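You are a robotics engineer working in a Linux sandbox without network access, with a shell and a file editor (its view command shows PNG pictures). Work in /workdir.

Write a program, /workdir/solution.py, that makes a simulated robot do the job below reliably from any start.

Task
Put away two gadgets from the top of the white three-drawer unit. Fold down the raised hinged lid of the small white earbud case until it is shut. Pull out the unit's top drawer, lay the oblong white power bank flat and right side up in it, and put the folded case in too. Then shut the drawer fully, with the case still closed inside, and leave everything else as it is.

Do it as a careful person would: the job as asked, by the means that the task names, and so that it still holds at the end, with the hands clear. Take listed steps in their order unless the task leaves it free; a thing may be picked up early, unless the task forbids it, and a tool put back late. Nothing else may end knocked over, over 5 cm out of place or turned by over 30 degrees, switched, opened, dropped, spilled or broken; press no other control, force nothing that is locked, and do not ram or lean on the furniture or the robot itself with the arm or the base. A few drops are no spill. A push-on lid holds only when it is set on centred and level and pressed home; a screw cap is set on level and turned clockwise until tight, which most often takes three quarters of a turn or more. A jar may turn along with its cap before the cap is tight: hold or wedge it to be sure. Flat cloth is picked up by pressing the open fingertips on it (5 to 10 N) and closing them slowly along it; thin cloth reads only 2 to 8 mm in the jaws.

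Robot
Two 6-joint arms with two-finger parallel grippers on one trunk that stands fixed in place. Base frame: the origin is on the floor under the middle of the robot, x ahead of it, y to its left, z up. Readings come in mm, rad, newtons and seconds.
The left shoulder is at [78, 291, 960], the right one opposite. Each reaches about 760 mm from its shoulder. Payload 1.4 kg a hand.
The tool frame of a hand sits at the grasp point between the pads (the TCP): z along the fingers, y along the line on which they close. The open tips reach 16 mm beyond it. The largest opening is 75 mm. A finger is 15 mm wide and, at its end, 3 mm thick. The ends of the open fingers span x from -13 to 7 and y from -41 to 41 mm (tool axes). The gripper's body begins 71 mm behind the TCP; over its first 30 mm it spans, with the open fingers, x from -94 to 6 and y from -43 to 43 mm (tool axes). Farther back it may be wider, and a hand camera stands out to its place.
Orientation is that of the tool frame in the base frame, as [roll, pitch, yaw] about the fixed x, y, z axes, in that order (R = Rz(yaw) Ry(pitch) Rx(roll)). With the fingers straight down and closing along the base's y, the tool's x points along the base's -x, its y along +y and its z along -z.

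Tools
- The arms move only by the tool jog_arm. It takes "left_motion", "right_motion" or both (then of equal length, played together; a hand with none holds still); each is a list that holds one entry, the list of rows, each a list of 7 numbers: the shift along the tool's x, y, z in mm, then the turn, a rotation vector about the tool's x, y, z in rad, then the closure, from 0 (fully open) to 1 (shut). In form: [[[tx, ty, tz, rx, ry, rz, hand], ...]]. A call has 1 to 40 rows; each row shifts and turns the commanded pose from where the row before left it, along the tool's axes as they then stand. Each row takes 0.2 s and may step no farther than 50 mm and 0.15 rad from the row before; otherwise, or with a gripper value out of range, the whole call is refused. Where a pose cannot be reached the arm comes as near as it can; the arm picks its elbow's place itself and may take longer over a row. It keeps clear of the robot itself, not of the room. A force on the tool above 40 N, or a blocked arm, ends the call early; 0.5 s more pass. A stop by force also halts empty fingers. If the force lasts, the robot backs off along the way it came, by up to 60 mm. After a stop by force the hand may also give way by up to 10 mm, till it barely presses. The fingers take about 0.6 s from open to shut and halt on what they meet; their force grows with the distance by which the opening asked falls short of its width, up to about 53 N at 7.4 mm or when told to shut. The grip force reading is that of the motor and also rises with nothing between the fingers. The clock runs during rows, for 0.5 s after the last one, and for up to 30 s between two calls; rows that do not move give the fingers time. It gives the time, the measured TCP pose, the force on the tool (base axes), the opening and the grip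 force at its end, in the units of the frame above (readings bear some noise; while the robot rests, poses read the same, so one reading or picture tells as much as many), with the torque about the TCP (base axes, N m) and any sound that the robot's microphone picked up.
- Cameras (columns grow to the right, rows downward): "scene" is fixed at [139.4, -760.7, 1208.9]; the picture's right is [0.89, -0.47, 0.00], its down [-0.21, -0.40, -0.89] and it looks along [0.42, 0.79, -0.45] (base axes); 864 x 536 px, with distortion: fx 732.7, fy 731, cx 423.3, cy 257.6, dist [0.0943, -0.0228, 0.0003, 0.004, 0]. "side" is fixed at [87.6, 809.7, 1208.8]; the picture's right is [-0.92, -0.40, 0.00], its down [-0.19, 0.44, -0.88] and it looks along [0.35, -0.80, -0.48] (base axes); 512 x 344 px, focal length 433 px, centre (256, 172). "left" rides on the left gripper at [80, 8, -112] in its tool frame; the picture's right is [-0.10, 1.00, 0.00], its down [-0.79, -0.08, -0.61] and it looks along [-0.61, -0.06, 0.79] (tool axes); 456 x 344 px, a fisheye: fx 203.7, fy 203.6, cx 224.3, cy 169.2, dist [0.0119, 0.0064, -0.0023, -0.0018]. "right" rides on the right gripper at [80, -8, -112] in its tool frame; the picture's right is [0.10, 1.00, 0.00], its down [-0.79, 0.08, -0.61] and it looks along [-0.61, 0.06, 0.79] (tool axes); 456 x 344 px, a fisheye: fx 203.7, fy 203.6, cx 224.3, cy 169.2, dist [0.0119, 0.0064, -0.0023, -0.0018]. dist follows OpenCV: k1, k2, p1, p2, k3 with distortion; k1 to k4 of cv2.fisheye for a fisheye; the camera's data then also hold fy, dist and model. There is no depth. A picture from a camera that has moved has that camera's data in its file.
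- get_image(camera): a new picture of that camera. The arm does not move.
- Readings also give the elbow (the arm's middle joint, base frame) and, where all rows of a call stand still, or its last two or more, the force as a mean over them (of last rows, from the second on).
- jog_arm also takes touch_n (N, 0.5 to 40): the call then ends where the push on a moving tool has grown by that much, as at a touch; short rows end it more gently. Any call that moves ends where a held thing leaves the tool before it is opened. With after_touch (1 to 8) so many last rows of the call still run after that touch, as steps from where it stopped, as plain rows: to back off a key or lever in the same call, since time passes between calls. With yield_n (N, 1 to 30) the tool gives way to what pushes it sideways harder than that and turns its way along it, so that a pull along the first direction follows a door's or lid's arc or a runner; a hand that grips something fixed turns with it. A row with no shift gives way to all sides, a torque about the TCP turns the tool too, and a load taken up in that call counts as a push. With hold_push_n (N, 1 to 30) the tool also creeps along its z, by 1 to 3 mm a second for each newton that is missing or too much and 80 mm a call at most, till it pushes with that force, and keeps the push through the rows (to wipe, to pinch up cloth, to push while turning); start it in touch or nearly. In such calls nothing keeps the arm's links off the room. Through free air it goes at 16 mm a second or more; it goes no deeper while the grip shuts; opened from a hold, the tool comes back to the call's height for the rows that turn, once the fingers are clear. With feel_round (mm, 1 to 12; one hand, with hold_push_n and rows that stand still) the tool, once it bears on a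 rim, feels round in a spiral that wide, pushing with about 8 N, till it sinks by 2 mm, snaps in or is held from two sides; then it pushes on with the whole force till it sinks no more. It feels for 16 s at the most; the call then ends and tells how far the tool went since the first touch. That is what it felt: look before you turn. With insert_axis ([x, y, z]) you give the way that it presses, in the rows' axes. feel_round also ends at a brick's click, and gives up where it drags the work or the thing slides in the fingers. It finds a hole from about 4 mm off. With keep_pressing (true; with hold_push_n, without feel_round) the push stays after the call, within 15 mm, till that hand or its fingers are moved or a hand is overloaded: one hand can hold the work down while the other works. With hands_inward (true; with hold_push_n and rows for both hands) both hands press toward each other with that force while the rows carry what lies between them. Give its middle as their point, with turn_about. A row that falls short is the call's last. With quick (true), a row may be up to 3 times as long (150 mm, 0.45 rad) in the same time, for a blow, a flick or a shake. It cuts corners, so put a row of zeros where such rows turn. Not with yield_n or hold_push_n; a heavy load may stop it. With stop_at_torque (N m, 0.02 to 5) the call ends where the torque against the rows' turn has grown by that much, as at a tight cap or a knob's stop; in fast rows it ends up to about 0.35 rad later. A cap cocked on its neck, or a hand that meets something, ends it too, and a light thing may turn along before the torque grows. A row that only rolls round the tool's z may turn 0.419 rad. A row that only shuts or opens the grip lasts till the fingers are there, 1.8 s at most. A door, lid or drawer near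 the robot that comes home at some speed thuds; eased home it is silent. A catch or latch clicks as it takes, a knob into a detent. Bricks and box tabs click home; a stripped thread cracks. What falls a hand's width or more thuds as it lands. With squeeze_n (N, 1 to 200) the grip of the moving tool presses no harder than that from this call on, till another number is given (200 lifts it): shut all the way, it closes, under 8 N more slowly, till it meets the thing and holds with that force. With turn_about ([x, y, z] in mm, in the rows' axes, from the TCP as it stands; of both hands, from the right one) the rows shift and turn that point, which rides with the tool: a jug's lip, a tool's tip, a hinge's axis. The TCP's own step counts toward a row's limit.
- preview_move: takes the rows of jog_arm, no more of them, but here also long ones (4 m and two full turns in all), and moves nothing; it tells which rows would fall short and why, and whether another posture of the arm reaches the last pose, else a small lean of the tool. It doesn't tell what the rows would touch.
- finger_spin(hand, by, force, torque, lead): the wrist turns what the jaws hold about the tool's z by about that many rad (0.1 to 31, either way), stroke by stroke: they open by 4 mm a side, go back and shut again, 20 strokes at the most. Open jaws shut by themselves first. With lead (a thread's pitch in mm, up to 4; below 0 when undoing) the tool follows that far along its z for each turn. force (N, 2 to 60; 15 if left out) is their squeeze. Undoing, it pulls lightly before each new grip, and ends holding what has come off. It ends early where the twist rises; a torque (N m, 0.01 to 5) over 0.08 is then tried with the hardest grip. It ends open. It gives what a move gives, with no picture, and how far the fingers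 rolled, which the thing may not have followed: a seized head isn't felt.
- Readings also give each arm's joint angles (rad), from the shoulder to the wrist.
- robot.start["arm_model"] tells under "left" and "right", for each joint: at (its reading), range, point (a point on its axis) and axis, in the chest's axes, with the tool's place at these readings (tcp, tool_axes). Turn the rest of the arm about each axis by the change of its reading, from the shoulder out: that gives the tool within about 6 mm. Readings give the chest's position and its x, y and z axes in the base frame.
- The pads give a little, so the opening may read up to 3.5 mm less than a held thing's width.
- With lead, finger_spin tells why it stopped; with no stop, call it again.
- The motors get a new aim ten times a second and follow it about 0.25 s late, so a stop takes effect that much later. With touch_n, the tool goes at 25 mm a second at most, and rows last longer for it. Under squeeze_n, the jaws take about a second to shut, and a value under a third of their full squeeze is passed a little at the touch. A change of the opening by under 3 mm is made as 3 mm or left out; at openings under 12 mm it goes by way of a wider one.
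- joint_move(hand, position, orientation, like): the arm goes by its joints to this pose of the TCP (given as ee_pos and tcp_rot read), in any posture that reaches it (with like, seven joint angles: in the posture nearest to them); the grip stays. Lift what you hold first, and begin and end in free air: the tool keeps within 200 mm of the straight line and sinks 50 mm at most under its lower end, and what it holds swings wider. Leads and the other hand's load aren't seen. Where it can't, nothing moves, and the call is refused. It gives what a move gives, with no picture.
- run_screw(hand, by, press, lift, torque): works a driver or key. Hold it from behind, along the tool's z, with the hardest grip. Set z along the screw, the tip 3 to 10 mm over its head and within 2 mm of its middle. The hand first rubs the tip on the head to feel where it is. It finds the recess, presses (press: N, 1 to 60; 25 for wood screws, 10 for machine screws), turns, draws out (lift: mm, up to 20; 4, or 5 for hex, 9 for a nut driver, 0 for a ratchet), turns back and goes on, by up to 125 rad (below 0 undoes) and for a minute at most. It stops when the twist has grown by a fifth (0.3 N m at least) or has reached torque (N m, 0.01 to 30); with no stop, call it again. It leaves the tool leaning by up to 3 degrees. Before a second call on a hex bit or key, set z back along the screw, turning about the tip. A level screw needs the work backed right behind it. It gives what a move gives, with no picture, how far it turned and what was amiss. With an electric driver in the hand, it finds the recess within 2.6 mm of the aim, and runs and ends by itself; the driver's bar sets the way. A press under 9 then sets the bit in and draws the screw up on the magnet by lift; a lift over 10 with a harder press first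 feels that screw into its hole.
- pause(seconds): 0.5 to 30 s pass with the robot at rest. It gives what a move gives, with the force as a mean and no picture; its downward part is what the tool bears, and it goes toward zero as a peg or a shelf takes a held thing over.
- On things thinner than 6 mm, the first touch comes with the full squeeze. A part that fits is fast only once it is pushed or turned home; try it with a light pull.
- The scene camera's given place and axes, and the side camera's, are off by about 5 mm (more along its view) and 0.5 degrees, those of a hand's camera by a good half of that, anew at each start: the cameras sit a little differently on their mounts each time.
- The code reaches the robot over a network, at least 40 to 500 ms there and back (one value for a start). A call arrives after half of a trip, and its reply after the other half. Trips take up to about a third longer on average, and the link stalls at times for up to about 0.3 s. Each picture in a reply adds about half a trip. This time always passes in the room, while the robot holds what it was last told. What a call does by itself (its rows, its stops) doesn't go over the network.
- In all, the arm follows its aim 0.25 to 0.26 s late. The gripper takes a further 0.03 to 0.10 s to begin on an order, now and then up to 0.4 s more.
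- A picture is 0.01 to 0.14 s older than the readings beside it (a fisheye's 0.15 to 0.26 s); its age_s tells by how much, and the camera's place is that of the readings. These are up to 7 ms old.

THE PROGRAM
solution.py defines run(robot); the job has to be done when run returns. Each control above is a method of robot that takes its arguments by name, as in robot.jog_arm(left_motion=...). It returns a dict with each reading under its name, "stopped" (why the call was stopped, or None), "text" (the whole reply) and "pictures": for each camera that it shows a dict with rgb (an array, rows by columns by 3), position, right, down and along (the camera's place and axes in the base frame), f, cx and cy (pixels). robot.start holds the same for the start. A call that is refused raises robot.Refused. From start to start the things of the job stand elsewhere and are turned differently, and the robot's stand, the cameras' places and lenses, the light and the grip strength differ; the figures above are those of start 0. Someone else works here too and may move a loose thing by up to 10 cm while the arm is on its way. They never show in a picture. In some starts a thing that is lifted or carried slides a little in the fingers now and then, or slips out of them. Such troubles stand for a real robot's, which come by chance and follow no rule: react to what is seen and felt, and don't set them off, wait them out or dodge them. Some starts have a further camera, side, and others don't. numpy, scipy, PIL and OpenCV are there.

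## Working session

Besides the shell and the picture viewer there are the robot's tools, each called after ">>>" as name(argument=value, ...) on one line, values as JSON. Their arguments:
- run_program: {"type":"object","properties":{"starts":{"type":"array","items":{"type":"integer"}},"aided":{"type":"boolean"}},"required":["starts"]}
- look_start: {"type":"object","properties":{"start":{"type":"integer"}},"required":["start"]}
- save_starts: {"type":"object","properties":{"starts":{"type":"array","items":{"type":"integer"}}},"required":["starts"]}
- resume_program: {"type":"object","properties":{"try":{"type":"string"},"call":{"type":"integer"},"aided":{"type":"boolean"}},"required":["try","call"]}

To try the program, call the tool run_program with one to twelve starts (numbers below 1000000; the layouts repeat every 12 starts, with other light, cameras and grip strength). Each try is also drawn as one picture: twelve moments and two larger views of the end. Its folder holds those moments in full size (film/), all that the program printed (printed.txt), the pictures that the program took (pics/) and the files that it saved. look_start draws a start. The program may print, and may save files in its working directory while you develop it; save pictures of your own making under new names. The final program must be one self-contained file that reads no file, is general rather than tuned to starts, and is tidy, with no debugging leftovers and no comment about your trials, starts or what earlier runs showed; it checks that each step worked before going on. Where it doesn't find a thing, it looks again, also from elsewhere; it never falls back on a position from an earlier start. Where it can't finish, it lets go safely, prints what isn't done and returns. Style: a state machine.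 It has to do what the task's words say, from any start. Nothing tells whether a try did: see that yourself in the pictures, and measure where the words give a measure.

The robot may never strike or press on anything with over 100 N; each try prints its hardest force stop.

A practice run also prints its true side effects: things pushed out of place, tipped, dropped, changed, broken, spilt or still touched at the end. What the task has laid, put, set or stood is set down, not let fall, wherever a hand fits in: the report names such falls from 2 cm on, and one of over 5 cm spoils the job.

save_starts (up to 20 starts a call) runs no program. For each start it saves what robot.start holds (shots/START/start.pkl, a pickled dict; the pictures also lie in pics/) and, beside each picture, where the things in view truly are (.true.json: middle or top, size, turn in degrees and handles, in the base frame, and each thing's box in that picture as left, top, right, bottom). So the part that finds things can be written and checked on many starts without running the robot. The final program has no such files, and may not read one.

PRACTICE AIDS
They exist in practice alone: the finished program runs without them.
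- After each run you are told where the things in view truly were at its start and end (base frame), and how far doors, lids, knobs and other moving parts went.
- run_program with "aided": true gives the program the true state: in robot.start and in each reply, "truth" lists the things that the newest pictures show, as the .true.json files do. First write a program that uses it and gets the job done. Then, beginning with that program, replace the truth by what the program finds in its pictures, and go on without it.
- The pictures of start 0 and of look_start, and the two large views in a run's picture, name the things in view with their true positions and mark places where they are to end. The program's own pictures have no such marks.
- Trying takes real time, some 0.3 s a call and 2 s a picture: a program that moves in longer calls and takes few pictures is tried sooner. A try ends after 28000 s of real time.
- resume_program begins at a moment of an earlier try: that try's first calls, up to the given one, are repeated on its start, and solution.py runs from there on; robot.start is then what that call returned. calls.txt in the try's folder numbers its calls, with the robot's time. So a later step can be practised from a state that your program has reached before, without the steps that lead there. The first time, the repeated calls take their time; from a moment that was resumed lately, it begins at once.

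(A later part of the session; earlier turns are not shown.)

```bash
cd /workdir && sed -n 520,1010p solution.py
```

```text
        return shifted(poses, way * inward + Z * up)

    def within_reach(self, goal):
        """The pose, drawn in as far as the joints need it."""
        poses = self.drawn_in(goal, np.arange(0, 201, 10)[:, None], 0)
        return poses[np.argmax(self.solve(poses)[1] > 0.02)]

    def solve(self, goals, seed=None):
        """Joint angles for tool poses, and the room that each leaves to the joints' limits (below 0: out of reach)."""
        seed = np.array([0.5, 1.0, 1.3, 0.3, 1.57, 0.0]) if seed is None else seed
        angles = np.broadcast_to(seed, (len(goals), 6)).copy()
        active, miss = np.arange(len(goals)), np.zeros(len(goals))
        for _ in range(25):
            tool, points, axes = self.chain(angles[active])
            place, goal = tool[:, :3, 3], goals[active]
            error = np.hstack([goal[:, :3, 3] - place, 200 * turn_vector(goal[:, :3, :3] @ tool[:, :3, :3].mT)])
            slopes = np.concatenate([np.cross(axes, place[:, None] - points), 200 * axes], -1)
            step = np.linalg.solve(slopes @ slopes.mT + 20 * np.eye(6), slopes @ error[..., None])[..., 0]
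            step /= np.maximum(1, np.abs(step).max(1, keepdims=True) / 0.4)
            angles[active], miss[active] = np.clip(angles[active] + step, *self.limits.T), norm(error)
            active = active[miss[active] > 0.2]
            if not len(active):
                break
        room = np.minimum(angles - self.limits[:, 0] - STRAIGHT, self.limits[:, 1] - angles).min(1)
        return angles, np.where(miss < 1, room, -1)

    def spheres(self, angles, opening):
        """Balls that cover the hand, but for its fingertips, and the forearm."""
        hand = [(x, 8 * self.side, -119, radius, 0) for x, radius in ((88, 21), (45, 9), (15, 9))]
        hand += [(-44, 0, -122, 36, 0), (-44, 0, -175, 34, 0)]
        for s in (-1, 1):
            hand += [(-3, s * 7, -30, 10, s), (-3, s * 12, -58, 11, s), (-45, s * 5, -42, 8, s), (-85, s * 11, -66, 12, s),
                     (-80, s * 30, -86, 15, 0), (-8, s * 30, -86, 15, 0)]
        hand = np.array(hand, float)                    # place, radius, and the finger that it moves with
        tool, points, axes = self.chain(angles)
        elbow, wrist, motor = points[..., 2, :], points[..., 3, :], points[..., 4, :]
        rise = np.cross(normed(wrist - elbow), axes[..., 2, :])
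        arm = [motor + 24 * axes[..., 4, :] * np.sign(dot(axes[..., 4, :], motor - points[..., 5, :]))[..., None], wrist]
        arm += [elbow + (wrist - elbow) * k + rise * 50 * (1 - k) for k in (0.25, 0.5, 0.75)]
        centres = carry(tool, hand[:, :3] + np.multiply.outer(opening, np.outer(hand[:, 4], Y / 2)))
        return np.concatenate([centres, np.stack(arm, -2)], -2), np.r_[hand[:, 3], 41, 42, 36, 36, 36]

    def clearance(self, angles, opening, boxes):
        centres, radii = self.spheres(angles, opening)
        boxes = [*boxes, Box(*PLATFORM, shifted(self.base, self.errors[6:9]))]
        return np.min([(box.distance(centres) - radii).min(-1) for box in boxes], 0)

    def strain(self, poses, opening, boxes, margin=25.0):
        """A cost for tool poses, which grows near the joints' limits and near the boxes."""
        angles, room = self.solve(poses.reshape(-1, 4, 4))
        clearance = self.clearance(angles.reshape(poses.shape[:-2] + (6,)), opening, boxes)
        return crowding(room.reshape(clearance.shape), 0.04, 0.3) + crowding(clearance, 0.3 * margin, margin)

    def shaft(self, low, boxes):
        """The cost, the foot and the head of a roomy upright line that leads from beside a pose to the safe height."""
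        asides = grid(np.arange(-70, 51, 10), np.arange(-60, 61, 15), [0]).T
        lines = shifted(low, asides + np.linspace(0, SAFE_Z - low[2, 3], 9)[:, None, None] * Z)
        cost = self.strain(lines, FULL_OPENING, boxes).max(0)
        best = np.argmin(np.minimum(cost, 20) + norm(asides) / 40)
        return cost[best], *lines[[0, -1], best]

    # moves

    def jog(self, aims, **options):
        """Command the joint angles one after the other, as rows of tool steps."""
        frames = self.chain(np.vstack([self.aim, aims]), 0 * self.errors)[0]
        rows = []
        for a, b in zip(frames, frames[1:]):
            whole = inverse(a) @ b
            count = int(max(norm(whole[:3, 3]) / 45, norm(turn_vector(whole[:3, :3])) / 0.14)) + 1
            way = between(a, b, np.linspace(0, 1, count + 1))
            rows += [[*s[:3, 3].tolist(), *turn_vector(s[:3, :3]).tolist(), self.closure] for s in inverse(way[:-1]) @ way[1:]]
        for first in range(0, len(rows), 40):
            self.read(self.robot.jog_arm(**{self.name + '_motion': [rows[first:first + 40]]}, **options))
            self.adrift |= any('out of reach' in key for key in self.reply)
            if self.reply['stopped']:
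                self.aim = self.angles.copy()
                raise Trouble(f'the {self.name} arm was stopped: {self.reply["stopped"]}')
        self.aim = np.array(aims[-1])

    def follow(self, path, free=True):
        """Pass through joint angles, each aimed beyond by what friction will hold back."""
        if free and self.adrift:
            self.anchor()
        aims, last = [], self.angles
        for angles in path:
            self.heading = np.where(np.abs(angles - last) > 0.0015, np.sign(angles - last), self.heading)
            last = np.where(np.abs(angles - last) > 0.0015, angles, last)
            aims.append(angles + self.lags.mean(0) + self.heading * np.diff(self.lags, axis=0)[0] / 2)
        start = self.angles
        self.jog(np.clip(aims, *self.limits.T))
        if free and not self.adrift and self.angles[2] > STRAIGHT[2] + 0.1:
            for k in np.flatnonzero((self.angles - start) * self.heading > 0.004):
                row = int(self.heading[k] > 0)
                self.lags[row, k] += 0.35 * np.clip(self.aim[k] - self.angles[k] - self.lags[row, k], -0.012, 0.012)

    def track(self, goals, step):
        """Joint angles along straight lines through tool poses, about a step (mm) apart and slower at the ends."""
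        goals = np.array([self.pose, *goals])
        lengths = [max(norm(b[:3, 3] - a[:3, 3]), 250 * norm(turn_vector(a[:3, :3].T @ b[:3, :3])), 0.1)
                   for a, b in zip(goals, goals[1:])]
        marks = np.r_[0, np.cumsum(lengths)]
        places = np.interp(eased(marks[-1] / step) * marks[-1], marks, np.arange(len(goals)))
        poses = [between(goals[k], goals[k + 1], [s - k])[0] for s in places for k in [min(int(s), len(goals) - 2)]]
        angles, room = self.solve(np.array(poses), self.angles)
        if room.min() < -0.25:
            raise Trouble(f'the {self.name} arm cannot reach along the way')
        return angles

    def glide(self, *goals, step=12.0, free=True):
        self.follow(self.track(goals, step), free)

    def anchor(self):
        """Command the pose that the arm is at, in the robot's own terms."""
        reply, self.aim, self.adrift = self.reply, self.angles.copy(), False
        self.read(self.robot.joint_move(hand=self.name, position=list(reply[self.name + '_ee_pos']),
                                        orientation=list(reply[self.name + '_tcp_rot']),
                                        like=list(reply[self.name + '_joint angles'])))

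    def swing(self, angles):
        """Go to joint angles by turning the joints evenly."""
        way = angles - self.angles
        if np.abs(way).max() > 0.03:
            self.follow(self.angles + np.outer(eased(np.abs(way * (1.5, 1.5, 1.3, 1, 1, 0.8)).max() / 0.11), way))

    def swing_to(self, goal):
        self.swing(self.solve(self.within_reach(goal)[None])[0][0])

    def miss(self, goal):
        return carry(self.pose, FINGERTIP) - carry(goal, FINGERTIP)

    def enter(self, goal, back, tolerance):
        """Come to a pose in a straight line from so far back; try again, aimed off by the miss, if it misses."""
        aim = goal
        for _ in range(3):
            if self.adrift:
                self.anchor()
            self.glide(shifted(aim, back), aim, step=6, free=False)
            if norm(self.miss(goal)) < tolerance:
                return
            aim = shifted(aim, -np.clip(0.6 * self.miss(goal), -4, 4))
            self.glide(shifted(self.pose, 1.3 * back), step=8, free=False)
        raise Trouble(f'the {self.name} hand does not get to its place')

    def press(self, way, behind, limit):
        """Creep on till something holds the hand back by so many mm, and tell whether it did."""
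        start, stride = self.pose, 3.5
        step = self.solve(shifted(start, way * stride)[None], self.angles)[0][0] - self.angles
        for asked in np.arange(stride, limit + stride, stride):
            self.jog(np.clip(self.aim + np.outer((0.25, 0.5, 0.75, 1), step), *self.limits.T))
            if asked - dot(carry(self.pose, FINGERTIP) - carry(start, FINGERTIP), way) > behind:
                return True
        return False

    def relax(self):
        """Stop pushing on whatever the hand touches."""
        aim = self.angles + self.lags.mean(0)
        self.jog([(self.aim + aim) / 2, aim])

    def grip(self, opening, **options):
        self.closure = float(np.clip(1 - opening / FULL_OPENING, 0, 1))
        self.jog([self.aim] * 2, **options)

    def rest(self):
        for _ in range(4):
            before = self.pose
            self.read(self.robot.pause(seconds=0.5))
            if norm(self.miss(before)) < 1.5:
                return


def crowding(room, least, ample):
    """A cost that is nil with ample room and infinite with too little."""
    return np.where(room > least, 4 * np.maximum(1 - room / ample, 0) ** 2, np.inf)


def eased(steps):
    """Shares of a way, in about so many even steps, that start and end slowly."""
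    even = max(int(np.ceil(steps - 1.6)), 0)
    sizes = np.r_[0.4, np.ones(even), 0.6, 0.3, 0.1]
    return np.cumsum(sizes) / sizes.sum()



# ---------------------------------------------------------------- gadgets

FLAT, ON_SIDE, ON_END = (0, 1, 2), (2, 1, 0), (2, 0, 1)


@dataclass
class Gadget:
    name: str
    shape: np.ndarray           # its size when it lies flat
    frame: np.ndarray = None    # at the middle of the underside, where it was last seen
    lid: float = 0.0
    face_down: bool = False
    axes: tuple = FLAT          # which of its own axes lie along those of the frame
    fallen: bool = False        # it has slipped out of the fingers, and has not been set down flat since
    laid: bool = False          # it has been set down in the drawer
    misses: int = 0             # tries to pick it up since it was last held or drawn near
    shaded: bool = False
    overlooked: 'Gadget' = None     # as it was thought to lie when a close look last failed to show it

    def postures(self):
        """The gadget in each of the ways that it may lie."""
        if self.shape is BANK:
            usual, tumbled = [{}], [dict(face_down=True), dict(axes=ON_SIDE)]
        else:
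            usual, tumbled = [dict(lid=lid) for lid in rad((0, 60, 100))], [dict(axes=ON_SIDE), dict(axes=ON_END)]
        plain = replace(self, lid=0.0, face_down=False, axes=FLAT)
        return [replace(plain, **way) for way in (usual + tumbled if self.fallen else usual)]

    def edges(self, lid):
        size = self.size
        if self.shape is BANK:
            return rectangle(size[:2] - 2.5, size[2] - 1.3, 1) if self.face_down or self.standing else BANK_EDGES
        if self.standing:
            return outline(size * (-0.5, -0.5, 0), size * (0.5, 0.5, 1), 4, (size / 5).astype(int))
        return open_case_edges(lid) if lid else SHADED_CASE_EDGES if self.shaded else SHUT_CASE_EDGES

    @property
    def size(self):
        return self.shape[list(self.axes)]

    @property
    def standing(self):
        return self.axes != FLAT

    @property
    def on_edge(self):
        """Whether it stands though it has to lie flat."""
        return self.standing and self.shape is BANK

    @property
    def yaw(self):
        return np.arctan2(self.frame[1, 0], self.frame[0, 0])

    @property
    def corners(self):
        """Its corners and the middles of its level edges and faces."""
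        return np.array(list(product((-0.5, 0, 0.5), (-0.5, 0, 0.5), (0, 1)))) * self.size

    @property
    def in_drawer(self):
        return self.frame is not None and self.frame[2, 3] < SLAB_Z

    @property
    def box(self):
        return Box(self.corners[0], self.corners[-1] + Z * CASE[0] * np.sin(self.lid), self.frame)

    def apart(self, other):
        """How far the two outlines lie from each other."""
        corners = carry(self.frame, self.corners)[:, None] - carry(other.frame, other.corners)
        return norm(corners).min(1).max()

    def unlike(self, other):
        return self.apart(other) > 20 or bool(self.lid) != bool(other.lid) or self.standing != other.standing


# ---------------------------------------------------------------- plans

def hand_axes(yaw, lean, cant=0.0):
    """With no yaw the fingers close along y, lean toward +x and cant toward +y."""
    return about(Z, yaw) @ about(X, cant) @ about(Y, -np.asarray(lean)) @ DOWN


def tip_poses(points, axes):
    return pose(points - axes @ FINGERTIP, axes)


def cheapest(options, what):
    """The plan of least cost among (cost, plan) pairs."""
    cost, plan = min(options, key=lambda option: option[0], default=(np.inf, None))
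    if not np.isfinite(cost):
        raise OutOfReach(f'no arm can {what}')
    return plan


def lid_stroke(case, axes, angles):
    """Tool poses that draw the lid along: first the fingers' edge bears on its rim, then the tips on its face."""
    axes = case.frame[:3, :3].T @ axes
    lean = np.arctan2(axes[..., 0, 2], -axes[..., 2, 2])
    poses = []
    for angle in angles:
        over_rim = np.clip((angle + lean - np.pi / 2) / 0.2 + 0.5, 0, 1)[..., None]
        on_lid = carry(lid_frame(angle), (-CASE[0], 0, LID_THICKNESS)) + (1 - over_rim) * 14 * lid_frame(angle)[:3, 0]
        on_finger = np.array([7.0, 0.0, 16.0]) - over_rim * 14 * Z
        poses.append(case.frame @ pose(on_lid - (axes @ on_finger[..., None])[..., 0], axes))
    return np.array(poses)


def plan_fold(arms, case, boxes):
    """The arm, the hand's axes and the way behind the lid."""
    yaw, lean = grid(rad(np.arange(-180, 180, 15)), rad(np.arange(0, 56, 5)))
    axes, options = hand_axes(case.yaw + yaw, lean), []
    stroke = lid_stroke(case, axes, [case.lid, 0])
    stroke[0, :, :3, 3] += 10 * case.frame[:3, 0] + 6 * Z
    for arm in arms:
        cost = arm.strain(stroke, FOLD_OPENING, boxes).sum(0) + 6 * np.sin(yaw) ** 2 + lean ** 2
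        options.append((cost.min(), (arm, axes[cost.argmin()])))
    return cheapest(options, 'reach behind the lid')


def plan_stroke(arms, start, ends):
    """The arm that moves the drawer, the hand's first and last pose, and where the drawer ends."""
    lean, cant = grid(rad(np.arange(-20, 46, 5)), rad(np.arange(-10, 36, 5)))
    change = np.subtract.outer(lean, lean) ** 2 + np.subtract.outer(cant, cant) ** 2
    options = []
    for arm, side, handhold in product(arms, (-1, 1), HANDHOLDS):
        def strain(slide):
            poses = pose(handhold - X * slide, hand_axes(side * np.pi / 2, lean, -side * cant))
            cost = arm.strain(np.array([poses, poses @ pose(-Z * 40), poses @ pose(-Z * 80)]), 0, []).max(0)
            cost += arm.strain(poses, BAR_OPENING, unit_boxes(slide), 6)
            return poses, cost + lean ** 2 + (cant ** 2 if handhold is BAR else 5 + 30 * cant ** 2)

        first, first_cost = strain(start)
        for rank, end in enumerate(ends if np.isfinite(first_cost).any() else ()):
            last, last_cost = strain(end)
            cost = np.add.outer(first_cost, last_cost) + 5 * change + rank
            i, k = np.unravel_index(cost.argmin(), cost.shape)
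            options.append((cost[i, k], (arm, first[i], last[k], end)))
    return cheapest(options, 'move the drawer')


@dataclass
class Grasp:
    arm: Arm
    approach: np.ndarray    # the tool's pose in the gadget's frame before the fingers close
    hold: np.ndarray        # the same once the pads have squared the gadget
    width: float
    opening: float

    @property
    def holds(self):
        return abs(self.arm.opening - self.width + 1) < 5


def gap_to(boxes, points):
    """The least distance from each set of points to any of the boxes."""
    return np.min([np.full(points.shape[:-1], np.inf), *(box.distance(points) for box in boxes)], (0, -1))


def span(width, skew):
    """The opening at which the fingers meet a gadget that lies askew between them."""
    return width / np.cos(skew) + 15 * np.abs(np.tan(skew))


def fingertips(poses, opening):
    """Points on the outside of the fingers, first those at their very ends."""
    points = np.array([(x, y, z) for x, z in ((7, 16), (-6, 16), (7, 0), (-17, 0)) for y in (-3, 3)], float)
    return carry(poses, points + np.multiply.outer(opening, np.sign(points) * Y / 2))


def rank_grasps(arms, gadget, slide, others):
    """The best grasps that can be reached, each with its cost."""
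    options = []
    for arm, quarter in product(arms, range(4)):
        width, length = gadget.size[1 - quarter % 2], gadget.size[quarter % 2]
        skews = rad(np.arange(-42, 43, 6) if gadget.in_drawer else np.arange(-24, 25, 6))
        skews = skews[span(width, skews) < FULL_OPENING - 12]
        if not len(skews):
            continue
        alongs = np.array([-0.2] if gadget.face_down else [-0.15, 0, 0.15]) * length
        skew, lean, along = grid(skews, rad(np.arange(-25, 56, 5)), alongs)
        opening = np.minimum(np.maximum(span(width, skew) + 18, width + 28), FULL_OPENING)
        points = np.outer(along + 4 * np.tan(lean), about(Z, quarter * np.pi / 2) @ X) + max(gadget.size[2] - 19, 3) * Z
        approaches, holds = (tip_poses(points, hand_axes(quarter * np.pi / 2 + off, lean)) for off in (skew, 0 * skew))
        poses = gadget.frame @ approaches
        cost = crowding(gap_to(others, fingertips(poses, opening)), 4, 15)
        cost += arm.strain(np.array([poses, shifted(poses, Z * (HIGH_HOVER if gadget.in_drawer else 45))]), opening, unit_boxes(slide) + others).max(0)
        cost += 1.5 * np.abs(poses[:, 0, 1]) + (skew / rad(15)) ** 2 + lean ** 2 + (6 * along / length) ** 2
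        ranks = np.argsort(cost)[:np.isfinite(cost).sum()]
        best_of_each_lean = ranks[np.sort(np.unique(lean[ranks], return_index=True)[1])]
        options += [(cost[k], Grasp(arm, approaches[k], holds[k], width, opening[k])) for k in best_of_each_lean[:3]]
    return sorted(options, key=lambda option: option[0])[:9]


def plan_lay(grasp, gadget, slide, others):
    """The cost and the gadget's frame at the best place on the drawer's floor."""
    tilts = rad((-26, 26) if gadget.on_edge else [0])       # leant over so far, it settles flat as the fingers open
    x, y, yaw, tilt = grid(-slide / 2 + np.arange(-24, 25, 12), np.arange(-120, 121, 20), rad(np.arange(0, 360, 15)), tilts)
    frames = pose(np.c_[x, y, FLOOR_Z + np.abs(np.sin(tilt)) * gadget.size[0] / 2], about(Z, yaw) @ about(Y, tilt))
    corners = carry(frames, gadget.corners)
    gap = np.min([-corners[..., 0], corners[..., 0] + slide - TUB_X, INNER_HALF - np.abs(corners[..., 1])], (0, 2))
    cost = crowding(np.minimum(gap, gap_to(others, corners)), 20, 55)
    cost += 0.3 * np.abs((yaw - gadget.yaw + np.pi) % (2 * np.pi) - np.pi) + np.abs(y - gadget.frame[1, 3]) / 200
    if all(box.frame[2, 3] > SLAB_Z for box in others):     # leave the middle, which both arms reach, to the other gadget
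        cost += 8 * np.maximum(1 - np.abs(y - 10) / 130, 0)
    cost += 16 * (norm(frames[:, :3, 3] - gadget.frame[:3, 3]) < 70)      # a fallen one is laid afresh, away from that spot
    boxes, goals = unit_boxes(slide) + others, frames @ grasp.hold
    cost += grasp.arm.strain(goals, grasp.opening, boxes, 35)
    best = np.argsort(cost)[:150]
    if gadget.in_drawer:
        tool = gadget.frame @ grasp.approach
        routes = shifted(np.stack([between(tool, goal, (0.25, 0.5, 0.75, 1)) for goal in goals[best]], 1), Z * HOVER)
    else:
        routes = np.array([shifted(goals[best], Z * height) for height in np.linspace(60, CARRY_Z - FLOOR_Z, 8)])
    cost = cost[best] + 2 * grasp.arm.strain(routes, grasp.opening, boxes, 35).max(0)
    return cost.min(), frames[best[cost.argmin()]]


def plan_stow(arms, gadget, slide, others):
    """A grasp of the gadget, and the place in the drawer at which that grasp can set it down."""
    options = []
    for cost, grasp in rank_grasps(arms, gadget, slide, others):
        tool = gadget.frame @ grasp.approach
        if gadget.in_drawer:
            cost += 0.5 * grasp.arm.shaft(shifted(tool, Z * HIGH_HOVER), unit_boxes(slide))[0]
        if np.isfinite(cost):
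            more, frame = plan_lay(grasp, gadget, slide, others)
            options.append((cost + 0.5 * more, (grasp, frame)))
        if gadget.in_drawer and not gadget.on_edge:         # where there is no other place for it
            options.append((cost + 30, (grasp, tool @ inverse(grasp.hold))))
    return cheapest(options, f'take the {gadget.name} to the drawer')


def plan_turn(grasp, slide, others):
    """Tool poses that lead the free end of the held power bank under the top, then up and over its front edge."""
    y, low_lean, high_lean = grid(np.arange(-140, 141, 20), rad(np.arange(10, 46, 5)), rad(np.arange(35, 51, 5)))
    raised = 0.8 * BANK[1] * np.maximum(np.sin(low_lean - np.arccos(-grasp.hold[2, 2])), 0)
    stations = ((-100, SLAB_Z - 25 - raised, low_lean), (-35, SLAB_Z - 25 - raised, low_lean),
                (-28, TOP_Z + 42, low_lean), (35, TOP_Z + 40, high_lean), (70, TOP_Z + 8, high_lean))
    poses = np.array([tip_poses(np.stack(np.broadcast_arrays(x, y, z), -1), hand_axes(0, lean)) for x, z, lean in stations])
    cost = grasp.arm.strain(poses, grasp.width, unit_boxes(slide) + others).sum(0) + np.abs(y) / 200
    cost += crowding(gap_to(others, fingertips(poses[-1], grasp.opening)), 15, 50)
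    return cheapest(zip(cost, poses.swapaxes(0, 1)), 'turn the power bank over')


def ways_to_better_places(gadget, slide, others):
    """Short, free ways along which the gadget could be slid to where the arms reach well, each with its cost."""
    if gadget.in_drawer:
        places = grid(-slide / 2 + np.arange(-20, 41, 20), np.arange(-75, 76, 25), [FLOOR_Z]).T
    else:
        places = grid(NEAR_X + np.array([0, 20, 40]), np.arange(-120, 121, 20), [TOP_Z]).T
    ways = (places - gadget.frame[:3, 3]) * (1, 1, 0)
    gaps = gap_to(others, carry(gadget.frame, gadget.corners) + np.multiply.outer(np.linspace(0.4, 1, 4), ways)[:, :, None])
    askew = np.abs(normed(ways) @ gadget.frame[:3, :2]).min(1)
    cost = crowding(gaps.min(0), 2, 8) + crowding(gaps[-1], 2, 20) + crowding(norm(ways), 20, 30) + 8 * askew ** 2
    if gadget.in_drawer:
        cost += norm(ways) / 100 + np.abs(places[:, 1]) / 50
    else:
        cost += places[:, 0] * (75 + np.abs(ways[:, 1])) / 1500     # other things stand at the back
    return [(cost[k], ways[k]) for k in np.argsort(cost)[:min(np.isfinite(cost).sum(), 10)]]


@dataclass
class Drag:
    arm: Arm
    opening: float
    hook: np.ndarray        # the tool's pose in the gadget's frame, the fingertips over its rear edge
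    way: np.ndarray
    end: np.ndarray         # the gadget's frame afterwards


def plan_drag(arms, gadget, way, aside, slide, others):
    """How to slide the gadget along the way, pushing so far off its middle, to where it can be stowed."""
    across = np.abs(way @ gadget.frame[:3, :2]).argmax()
    rear = -np.sign(way @ gadget.frame[:3, across]) * gadget.frame[:3, across]
    lever = aside * gadget.size[1 - across] * np.cross(Z, rear)
    spin = np.clip(np.cross(lever, way) / (lever @ lever + 24 ** 2), -0.8, 0.8)
    end = shifted(gadget.frame @ nudge(np.r_[NONE, spin]), way - np.cross(spin, lever))
    plan_stow(arms, replace(gadget, frame=end), slide, others)
    if gadget.in_drawer:
        opening, ranges = 0.0, (np.arange(-165, 181, 15), np.arange(-20, 41, 10), np.arange(-30, 31, 15), (-22, -12, 4, 9))
    else:
        opening, ranges = FOLD_OPENING, (np.arange(-90, 91, 15), np.arange(10, 51, 5), [0], (-18, -10, -4, 3, 10))
    yaw, lean, cant, beyond = grid(*map(rad, ranges[:3]), ranges[3])
    poses = tip_poses(carry(gadget.frame, Z * (gadget.size[2] - 6)) + lever, hand_axes(yaw, lean, cant))
    behind = ((fingertips(poses, opening)[:, :4] - gadget.frame[:3, 3]) @ rear).min(1) - gadget.size[across] / 2
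    poses, boxes, options = shifted(poses, np.outer(beyond - behind, rear)), unit_boxes(slide) + others, []
    for arm in arms:
        cost = arm.strain(np.array([shifted(poses, by) for by in (Z * 30, NONE, way)]), opening, boxes, 18).max(0)
        cost += crowding(gap_to(boxes, fingertips(poses, opening)), 2, 5) + lean ** 2 + cant ** 2 - beyond / 3
        cost -= 2 * np.cos(yaw - np.arctan2(rear[1], rear[0])) * (opening > 0)
        hook = poses[cost.argmin()]
        if gadget.in_drawer and np.isfinite(cost.min()):
            cost += arm.shaft(shifted(hook, Z * 55), boxes)[0]
        options.append((cost.min(), Drag(arm, opening, inverse(gadget.frame) @ hook, way, end)))
    return cheapest(options, f'reach behind the {gadget.name}')


def plan_shift(arms, gadget, slide, others):
    """The best drag that brings the gadget within reach."""
    choices = product(ways_to_better_places(gadget, slide, others), (0, -0.3, 0.3))
    for (_, way), aside in sorted(choices, key=lambda choice: choice[0][0] + 6 * abs(choice[1])):
        with suppress(OutOfReach):
            return plan_drag(arms, gadget, way, aside, slide, others)
    raise OutOfReach(f'no arm can move the {gadget.name} to a better place')


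# ---------------------------------------------------------------- looking
```

```bash
cd /workdir && sed -n 1008,1172p solution.py
```

```text
# ---------------------------------------------------------------- looking

class Eyes:
    """The cameras, and what they have shown of the unit."""

    def __init__(self, robot, arms):
        self.robot, self.arms = robot, arms
        self.slide, self.slide_doubt = 6.0, 10.0        # how far the top drawer is out
        self.fixed = {}                         # pose of each fixed camera in the unit's frame

    def picture(self, camera):
        return View(self.robot.get_image(camera=camera)['pictures'][camera])

    def find_unit(self, views):
        """Place the robot and the fixed cameras in the unit's frame."""
        def unit(value):
            return pose((*value[:2], 0), about(Z, value[2]))

        def scene(value):
            cameras = [view.pose @ nudge(six) for view, six in zip(views.values(), value[4:].reshape(-1, 6))]
            return unit_edges(value[3]), inverse(unit(value)) @ cameras

        xs, ys, yaws = np.arange(320, 761, 8.0), np.arange(-344, 345, 8.0), rad(np.arange(-39, 40, 3))
        model, fits = unit_edges(self.slide), []
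        level = model[np.abs(model[:, ALONG] @ Z) < 0.5][::2]
        doubts = [[5] * 3 + [rad(3 if view.fisheye else 0.4)] * 3 for view in views.values()]
        spread = variances(15, 15, rad(3), self.slide_doubt, *doubts)
        for view in views.values():
            total, count = view.sweep(level, xs, ys, yaws, view.blur(4, (xs.mean(), 0, TOP_Z)))
            k, i, j = np.unravel_index((total / (count + 30)).argmax(), total.shape)
            for dx, dy in ((0, 0), (-16, 0), (16, 0), (0, -16), (0, 16)):
                guess = xs[i] + dx, ys[j] + dy, yaws[k], self.slide
                aims = [(NONE, each.aim(placed(model, unit(guess))) if each.fisheye else NONE) for each in views.values()]
                fits.append(fit_edges(list(views.values()), scene, np.r_[guess, 0 * np.ravel(aims)], spread,
                                      (12, 10, 8, 6, 4, 3, 2, 2), np.r_[guess, np.ravel(aims)], unit_boxes(self.slide)))
        fit = max(fits, key=lambda fit: fit.share)
        if fit.share < 0.55 or fit.counts.sum() < 60:
            raise Trouble('the drawer unit was not found')
        self.slide, self.slide_doubt = fit.value[3], 6.0
        for (name, view), camera in zip(views.items(), scene(fit.value)[1]):
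            if not view.fisheye:
                self.fixed[name] = self.fit_fixed(view, camera)
        for arm in self.arms:
            arm.base = inverse(unit(fit.value))

    def fit_fixed(self, view, camera):
        """The pose of a fixed camera. Several tilts are tried, as the edges of the top are easily mixed up."""
        model, blocks = unit_edges(self.slide), unit_boxes(self.slide)
        fits = [fit_edges([view], lambda value: (model, [camera @ nudge(value)]), np.zeros(6),
                          variances([8] * 3, [rad(0.7)] * 3), (4, 3, 2, 2), np.r_[NONE, tilt * X], blocks)
                for tilt in rad(np.arange(-1, 1.1, 0.25))]
        return camera @ nudge(max(fits, key=lambda fit: fit.merit).value)

    def look_fixed(self):
        views = []
        for name, camera in self.fixed.items():
            views.append(self.picture(name))
            views[-1].pose = camera
        return views

    def look(self, arm, held=None):
        """A picture from the hand. The unit's edges in it tell where the hand and the drawer truly are."""
        arm.rest()
        view = self.picture(arm.name)
        if arm.closure == 0:
            self.fit_mount(arm, view)
        view.blank_gripper(arm.mount, arm.opening)

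        def scene(value):
            return unit_edges(value[15]), [arm.chain(arm.angles, value[:15])[0] @ arm.mount]

        moved = np.inf if arm.last_look is None else np.abs(arm.angles - arm.last_look).sum()
        kept = np.r_[np.ones(9), np.full(6, np.exp(-moved / 0.5))]
        prior, spread = np.r_[kept * arm.errors, self.slide], variances(np.zeros(15), self.slide_doubt)
        spread[:15, :15] = arm.spread * np.outer(kept, kept) + variances(np.zeros(9), np.sqrt(1.02 - kept[9:] ** 2) * FLEX)
        start, blocks = prior.copy(), unit_boxes(self.slide) + ([held] if held else [])
        if arm.last_look is None:
            view.pose = scene(prior)[1][0]
            flex = arm.mount @ pose(NONE, turn(view.aim(unit_edges(self.slide), blocks))) @ inverse(arm.mount)
            start[9:15] = np.r_[flex[:3, 3], turn_vector(flex[:3, :3])]
        trials = [((), 0), ((10, 8, 6), 0), ((20, 18, 14, 10, 7), 0)]       # reaches in pixels, shift of the drawer
        if self.slide_doubt > 5:
            trials += [((), k * self.slide_doubt) for k in (-3, -2, -1, 1, 2, 3)]
        fit = max((fit_edges([view], scene, prior, spread, (*wide, 5, 4, 3, 2, 2), start + shift * np.eye(16)[15], blocks)
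                   for wide, shift in trials), key=lambda fit: fit.merit)
        if fit.share > 0.4 and fit.counts.sum() > 25:
            arm.errors, arm.spread, arm.last_look = fit.value[:15], fit.spread[:15, :15], arm.angles
            self.slide, self.slide_doubt = fit.value[15], max(np.sqrt(fit.spread[15, 15]), 1.0)
        view.pose = arm.pose @ arm.mount
        return view

    @staticmethod
    def fit_mount(arm, view):
        """Learn from the open fingers how the camera sits on the hand."""
        model = finger_edges(FULL_OPENING)
        fit = fit_edges([view], lambda value: (model, [arm.given_mount @ nudge(value)]), *arm.mount_errors, (7, 5, 3, 2))
        if fit.share > 0.4:
            arm.mount_errors = fit.value, fit.spread

    def fit_gadget(self, gadget, views):
        """The gadget as it best fits the pictures near where it is thought to be, and the evidence for it."""
        def scene(value):
            cameras = [view.pose @ pose((*shift, 0)) for view, shift in zip(views, value[7:].reshape(-1, 2))]
            return placed(gadget.edges(gadget.lid and value[6]), gadget.frame @ nudge(value)), cameras

        prior = np.r_[np.zeros(6), gadget.lid, np.zeros(2 * len(views))]
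        spread = variances((4, 4, 1.5), (0.005, 0.005, 0.1), rad(12), [1.2] * 2 * len(views))
        fit = fit_edges(views, scene, prior, spread, (4, 3, 3, 2, 2), blocks=unit_boxes(self.slide))
        evidence = np.maximum(fit.found - 0.45 * fit.counts, 0).sum()
        if gadget.face_down:                    # the bare outline fits the other face as well
            evidence /= 2
        return evidence, replace(gadget, frame=gadget.frame @ nudge(fit.value), lid=gadget.lid and fit.value[6])

    def search(self, gadget, views, low, high):
        """Sightings of the gadget in its posture within a level rectangle, with the evidence for each."""
        xs, ys = (np.arange(low[k], high[k] + 3, 3.0) for k in (0, 1))
        middle, yaws = np.add(low, high) / 2, rad(np.arange(-90, 270 if gadget.lid else 90, 6))
        model, score, sightings = placed(gadget.edges(gadget.lid), pose(middle * Z)), 0, []
        for view in views:
            total, count = view.sweep(model, xs, ys, yaws, view.blur(1.5, middle), unit_boxes(self.slide))
            score = score + total / (count + 15)
        for _ in range(4):
            k, i, j = np.unravel_index(score.argmax(), score.shape)
            score[:, max(i - 3, 0):i + 4, max(j - 3, 0):j + 4] = -1
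            guess = replace(gadget, frame=pose((xs[i], ys[j], middle[2]), about(Z, yaws[k])))
            sightings.append(self.fit_gadget(guess, views))
        return sightings

    def search_near(self, postures, views):
        middle = np.r_[postures[0].frame[:2, 3], FLOOR_Z if postures[0].in_drawer else TOP_Z]
        low, high = middle - 30 * (X + Y), middle + 30 * (X + Y)
        return [sighting for posture in postures for sighting in self.search(posture, views, low, high)]

    def search_all(self, postures, views):
        sightings = []
        for posture in postures:
            if not posture.standing:
                sightings += self.search(posture, views, (0, -HALF_WIDTH, TOP_Z), (DEPTH - 40, HALF_WIDTH, TOP_Z))
            if self.slide > 60:
                margin = posture.size[0] / 2 - 2
                front, half = TUB_X - self.slide + margin, INNER_HALF - margin
                sightings += self.search(posture, views, (front, -half, FLOOR_Z), (80, half, FLOOR_Z))
        return sightings

    @staticmethod
    def believe(gadget, sightings, least):
        """Take over the best sighting, if there is enough evidence for it and little for anything else."""
        evidence, best = max(sightings, key=lambda sighting: sighting[0])
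        rival = max((more for more, other in sightings if other.unlike(best)), default=0)
        if evidence < max(least, 1.4 * rival):
            return False
        if gadget.frame is not None and not best.lid and dot(best.frame[:3, 0], gadget.frame[:3, 0]) < 0:
            best.frame = best.frame @ pose(NONE, about(Z, np.pi))
        gadget.frame, gadget.lid, gadget.face_down, gadget.axes = best.frame, best.lid, best.face_down, best.axes
        return True

    def find(self, gadget, views):
        """Search for the gadget where it was, then everywhere."""
        least, postures = 13 if gadget.shape is BANK else 18, gadget.postures()
        return (gadget.frame is not None and self.believe(gadget, self.search_near(postures, views), least)
                or self.believe(gadget, self.search_all(postures, views), least))
```

```bash
cd /workdir && cat src/h_job.py; cat dev/ed.py
```

```text
# ---------------------------------------------------------------- the job

class State(Enum):
    FIND_UNIT = auto()
    SURVEY = auto()
    FOLD_LID = auto()
    OPEN_DRAWER = auto()
    DRAW_NEAR = auto()
    PICK = auto()
    TURN_OVER = auto()
    LAY = auto()
    SHUT_DRAWER = auto()
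    RECOVER = auto()
    GIVE_UP = auto()
    FINISH = auto()
    END = auto()


MOST_TRIES = {State.FIND_UNIT: 3, State.SURVEY: 40, State.FOLD_LID: 6, State.OPEN_DRAWER: 6, State.DRAW_NEAR: 9,
              State.PICK: 18, State.TURN_OVER: 5, State.LAY: 10, State.SHUT_DRAWER: 6, State.RECOVER: 16}

# Poses from which the left hand looks over the unit (x, y, z, yaw, lean); the right one's are mirrored
VIEWPOINTS = [(-130, 50, 860, -0.25, 0.21), (-40, 20, 865, 0.0, 0.52), (-120, -40, 840, -0.1, 0.05), (-70, 130, 840, -0.6, 0.4)]


class Job:
    """The state machine. Each step ends in SURVEY, which looks at what has come of it and picks the next one."""

    def __init__(self, robot):
        self.robot = robot
        self.arms = [Arm(robot, name) for name in ('left', 'right')]
        self.eyes = Eyes(robot, self.arms)
        self.bank = Gadget('power bank', BANK)
        self.case = Gadget('earbud case', CASE, lid=rad(100))
        self.gadgets = self.bank, self.case
        self.busy = None            # the arm at work; the other one is parked
        self.gadget = None          # the gadget to be stowed next
        self.grasp = None           # how it is held, while it is
        self.place = None           # where it is to go
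        self.packed = False         # both gadgets have been seen to lie in the drawer as they should
        self.tries, self.losses = Counter(), 0

    def run(self):
        state = State.FIND_UNIT
        while state is not State.END:
            self.tries[state] += 1
            if self.tries[state] > MOST_TRIES.get(state, 1):
                state = State.GIVE_UP
            try:
                state = getattr(self, state.name.lower())()
            except (Trouble, self.robot.Refused, np.linalg.LinAlgError) as trouble:
                print(f'{state.name}: {trouble}')
                if state in (State.GIVE_UP, State.FINISH):
                    state = State.END
                else:
                    self.losses += isinstance(trouble, Lost)
                    state = State.RECOVER if self.losses < 2 else State.GIVE_UP

    def others(self, gadget):
        return [other.box for other in self.gadgets if other is not gadget and other.frame is not None]

    # getting about

    def rise(self, arm):
        """Go up to the safe height, along a line close by that leaves the hand room."""
        here = arm.pose
        if SAFE_Z - here[2, 3] > 100:
            arm.glide(shifted(here, Z * 20), *arm.shaft(shifted(here, Z * 50), unit_boxes(self.eyes.slide))[1:], step=20)
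        elif SAFE_Z - here[2, 3] > 10:
            arm.glide(arm.within_reach(shifted(here, Z * (SAFE_Z - here[2, 3]))), step=25)

    def park(self, arm):
        if not arm.parked:
            self.rise(arm)
            arm.swing(FOLDED)
            arm.swing(PARKED)

    def engage(self, arm):
        """Make room for this arm, and turn it toward the work."""
        if self.busy is not arm:
            self.park(self.arms[arm is self.arms[0]])
            self.busy = arm
        if arm.parked:
            arm.swing(FOLDED)

    def travel(self, arm, goal):
        """Go to a pose from above, with the fingers open; deep in the drawer, to the nearest one that leaves room."""
        if arm.last_look is None:
            self.look_over(arm)
        self.engage(arm)
        self.rise(arm)
        if goal[2, 3] < TUB_Z:
            goal = arm.shaft(goal, unit_boxes(self.eyes.slide))[1]
        arm.closure = 0.0
        arm.swing_to(shifted(goal, Z * max(SAFE_Z - goal[2, 3], 0)))
        if goal[2, 3] < TUB_Z:
            self.eyes.look(arm)
        if norm(arm.miss(goal)) > 15:
            arm.glide(goal, step=25)

    # looking

    def glance(self, arm):
        """A picture from the drawn-in hand, which is safe to take before the unit is found."""
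        self.engage(arm)
        arm.swing(FOLDED)
        arm.rest()
        view = self.eyes.picture(arm.name)
        view.blank_gripper(arm.mount, arm.opening)
        return view

    def look_over(self, arm, viewpoints=VIEWPOINTS):
        """A picture from the first viewpoint, or from the next ones while the hand has not yet seen the unit."""
        self.engage(arm)
        self.rise(arm)
        for x, y, z, yaw, lean in viewpoints:
            arm.swing_to(pose((x, y * arm.side, z), hand_axes(yaw * arm.side, lean)))
            view = self.eyes.look(arm)
            if arm.last_look is not None:
                return view
        raise Trouble(f'the {arm.name} hand does not see the unit')

    def find_gadgets(self, first_view):
        """Find both gadgets, looking from further places and with the other hand while one is missing."""
        this, other = self.busy, self.arms[self.busy is self.arms[0]]
        places = [(arm, VIEWPOINTS[k:]) for arm in (this, other) for k in range(len(VIEWPOINTS))][1:]
        views, fixed, missing = [first_view], self.eyes.look_fixed(), list(self.gadgets)
        while missing:
            gadget = missing[0]
            if self.eyes.find(gadget, views[-3:] + fixed):
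                missing.pop(0)
            elif places:
                views.append(self.look_over(*places.pop(0)))
                fixed = self.eyes.look_fixed()
            else:
                raise Lost(f'the {gadget.name} is nowhere to be seen')

    def watch(self, arm, gadget, limit):
        """Look at the gadget from close by; the plan is off if it has moved by more than the limit.

        If it does not show, the plan is off too, unless that has happened before and a survey has then found it here.
        """
        before, view = replace(gadget, shaded=True), self.eyes.look(arm)
        if not self.eyes.believe(gadget, self.eyes.search_near([before], [view]), 5):
            before, gadget.overlooked = gadget.overlooked, before
        if before is None or gadget.apart(before) > limit:
            raise Trouble(f'the {gadget.name} is not where it was')

    # states

    def find_unit(self):
        """Look for the unit with the fixed cameras, then with the hands' cameras too, then with those alone."""
        pictures, tries = self.robot.start['pictures'], self.tries[State.FIND_UNIT]
        views = {name: View(pictures[name]) for name in ('scene', 'side') if name in pictures and tries < 3}
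        views.update({arm.name: self.glance(arm) for arm in self.arms if tries > 1})
        self.eyes.find_unit(views)
        self.engage(self.arms[1])
        return State.SURVEY

    def survey(self):
        eyes = self.eyes
        view = self.look_over(self.busy)
        if self.packed:
            return State.FINISH if eyes.slide < SHUT_SLIDE else State.SHUT_DRAWER
        if eyes.slide < WIDE_SLIDE and any(gadget.in_drawer for gadget in self.gadgets):
            return State.OPEN_DRAWER
        self.find_gadgets(view)
        if self.case.lid:
            return State.FOLD_LID
        if eyes.slide < WIDE_SLIDE:
            return State.OPEN_DRAWER
        for self.gadget in self.gadgets:
            if not (self.gadget.laid and self.gadget.in_drawer):
                return State.PICK
        self.packed = True
        return State.SHUT_DRAWER

    def fold_lid(self):
        case = self.case
        arm, axes = plan_fold(self.arms, case, unit_boxes(self.eyes.slide) + self.others(case))

        def behind():
            return shifted(lid_stroke(case, axes, [case.lid])[0], 9 * case.frame[:3, 0] + 8 * Z)

        self.travel(arm, arm.drawn_in(behind(), 50, 45))
        self.watch(arm, case, 20)
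        arm.grip(FOLD_OPENING)
        arm.glide(arm.drawn_in(behind(), 22, 28))
        self.watch(arm, case, 12)
        arm.enter(behind(), Z * 18, 7)
        arm.glide(*lid_stroke(case, axes, np.linspace(case.lid, 0, 11)), step=5, free=False)
        arm.press(-Z, 4, 14)
        arm.glide(shifted(arm.pose, Z * 35), step=10, free=False)
        arm.grip(FULL_OPENING)
        return State.SURVEY

    def move_drawer(self, ends):
        eyes = self.eyes
        start = eyes.slide
        arm, first, last, end = plan_stroke(self.arms, start, ends)

        def at_handhold(back):
            return shifted(first, X * (start - eyes.slide - 1.5)) @ pose(-Z * back)

        self.travel(arm, at_handhold(80))
        eyes.look(arm)
        arm.grip(BAR_OPENING)
        arm.glide(at_handhold(32))
        eyes.look(arm)
        arm.enter(at_handhold(0), -28 * first[:3, 2], 5)
        arm.grip(0, squeeze_n=12)
        if not 4 < arm.opening < 15:
            raise Trouble('the fingers have no hold of the drawer')
        before = arm.pose
        try:
            arm.glide(last, step=9, free=False)
            if end == 0:
                arm.press(X, 9, 60)
            elif end > start:
                arm.press(-X, 12, arm.miss(last)[0] - 4)
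        finally:
            self.drawer_moved(before[0, 3] - arm.pose[0, 3])
        arm.relax()
        arm.grip(BAR_OPENING)
        arm.glide(arm.pose @ pose(-Z * 60), step=10, free=False)
        arm.grip(FULL_OPENING)
        eyes.look(arm)
        return State.SURVEY

    def drawer_moved(self, by):
        self.eyes.slide, self.eyes.slide_doubt = self.eyes.slide + by, 8.0
        for gadget in self.gadgets:
            if gadget.in_drawer:
                gadget.frame = shifted(gadget.frame, -X * by)

    def open_drawer(self):
        return self.move_drawer(np.arange(230, 120 if self.eyes.slide < 100 else WIDE_SLIDE, -10))

    def shut_drawer(self):
        return self.move_drawer([0, 120] if self.eyes.slide > 150 else [0])

    def draw_near(self):
        """Slide a gadget that cannot be picked up where it lies to a better place."""
        gadget = self.gadget
        gadget.misses = 0
        try:
            drag = plan_shift(self.arms, gadget, self.eyes.slide, self.others(gadget))
        except OutOfReach:
            if not gadget.in_drawer:
                raise
            print(f'Not done: laying the {gadget.name} down. It has fallen into the drawer where no hand fits in.')
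            gadget.laid = True
            return State.SURVEY
        arm = drag.arm
        inward, dip = (0, gadget.size[2] - 8) if gadget.in_drawer else (45, 20)
        self.travel(arm, arm.drawn_in(gadget.frame @ drag.hook, inward, 55))
        self.watch(arm, gadget, 25)
        arm.grip(drag.opening)
        hook = gadget.frame @ drag.hook
        arm.enter(shifted(hook, Z * 12), Z * 20, 7)
        arm.glide(*shifted(hook, np.array([-Z * dip, drag.way - Z * dip, 0.9 * drag.way + Z * 10])), step=5, free=False)
        arm.glide(shifted(arm.pose, Z * 25), step=10, free=False)
        self.rise(arm)
        arm.grip(FULL_OPENING)
        gadget.frame = drag.end
        return State.SURVEY

    def pick(self):
        gadget = self.gadget
        gadget.misses += 1
        if gadget.misses > 3:
            return State.DRAW_NEAR
        try:
            grasp, self.place = plan_stow(self.arms, gadget, self.eyes.slide, self.others(gadget))
        except OutOfReach:
            return State.DRAW_NEAR
        arm = grasp.arm

        def above(height):
            return shifted(gadget.frame @ grasp.approach, Z * height)

        self.travel(arm, arm.drawn_in(above(HIGH_HOVER), 0 if gadget.in_drawer else 25, 0))
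        self.watch(arm, gadget, 25)
        arm.grip(grasp.opening)
        arm.glide(above(HOVER + 15), above(HOVER))
        self.watch(arm, gadget, 12)
        arm.enter(above(0), Z * (HOVER - 5), 4.5)
        arm.grip(0, squeeze_n=30)
        if not grasp.holds:
            raise Trouble(f'the {gadget.name} is not in the fingers')
        self.grasp, gadget.laid, gadget.misses = grasp, False, 0
        return State.TURN_OVER if gadget.face_down else State.LAY

    def turn_over(self):
        """Hold the power bank lightly by one end, and let the edge of the top swing it round in the fingers."""
        arm = self.grasp.arm
        entry, *sweep = plan_turn(self.grasp, self.eyes.slide, self.others(self.bank))
        self.rise(arm)
        arm.swing_to(shifted(entry, Z * (SAFE_Z - entry[2, 3])))
        self.check_hold()
        arm.glide(entry, step=15)
        self.check_hold()
        arm.grip(0, squeeze_n=5)
        arm.glide(*sweep, step=5, free=False)
        if norm(arm.miss(sweep[-1])) > 18:
            raise Trouble('the hand has not come over the edge of the top')
        self.bank.frame = pose(carry(sweep[-1], FINGERTIP) - 25 * X, about(Z, np.pi / 2))
        self.set_down(30)
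        return State.SURVEY

    def lay(self):
        gadget, grasp = self.gadget, self.grasp
        arm, goal = grasp.arm, self.place @ grasp.hold
        aloft = shifted(goal, Z * (HOVER if gadget.in_drawer else CARRY_Z - FLOOR_Z))
        arm.glide(shifted(arm.pose, Z * (aloft[2, 3] - arm.pose[2, 3])), step=8, free=False)
        self.check_hold()
        arm.glide(aloft, step=15)
        self.check_hold()
        if not gadget.in_drawer:
            arm.glide(shifted(goal, Z * 25), step=15)
            self.check_hold()
        arm.glide(shifted(goal, Z * 4), step=5, free=False)
        self.set_down(30)
        gadget.frame, gadget.laid, gadget.fallen = self.place, not gadget.on_edge, gadget.standing
        return State.SURVEY

    def check_hold(self):
        self.eyes.look(self.grasp.arm)
        if not self.grasp.holds:
            raise Trouble(f'the {self.gadget.name} has slipped out of the fingers')

    def set_down(self, limit):
        """Lower the held gadget till it is borne, and let go of it."""
        arm = self.grasp.arm
        if not arm.press(-Z, 4, limit):
            raise Trouble(f'nothing bears the {self.gadget.name}')
        arm.relax()
        arm.grip(self.grasp.opening)
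        self.grasp = None
        arm.glide(shifted(arm.pose, Z * 35), step=10, free=False)
        self.rise(arm)
        arm.grip(FULL_OPENING)

    def recover(self):
        if all(arm.last_look is None for arm in self.arms):
            return State.FIND_UNIT
        arm = self.busy
        arm.relax()
        if self.grasp and self.grasp.holds:
            return State.TURN_OVER if self.gadget.face_down else State.LAY
        if self.grasp:
            self.grasp, self.gadget.fallen = None, True
        self.eyes.slide_doubt = max(self.eyes.slide_doubt, 10.0)
        arm.grip(min(max(arm.opening + 14, BAR_OPENING), FULL_OPENING))
        self.rise(arm)
        arm.grip(FULL_OPENING)
        return State.SURVEY

    def give_up(self):
        steps = [('folding the lid shut', not self.case.lid)]
        steps += [(f'laying the {gadget.name} in the drawer', gadget.laid and gadget.in_drawer) for gadget in self.gadgets]
        print('Not done:', ', '.join([step for step, done in steps if not done] + ['shutting the drawer fully']) + '.')
        if self.grasp and self.grasp.holds:
            self.set_down(self.busy.pose[2, 3] - FLOOR_Z)
        return State.FINISH

    def finish(self):
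        if self.busy:
            self.busy.closure = 0.0
            self.park(self.busy)
        return State.END


def run(robot):
    Job(robot).run()
def sub(f,a,b,n=1):
    f='/workdir/'+f; s=open(f).read(); assert s.count(a)>=1,(f,a); open(f,'w').write(s.replace(a,b) if n==0 else s.replace(a,b,n))
def block(f,a,b,new):
    f='/workdir/'+f; s=open(f).read(); i=s.index(a); j=s.index(b,i+1) if b else len(s); open(f,'w').write(s[:i]+new+s[j:])
```

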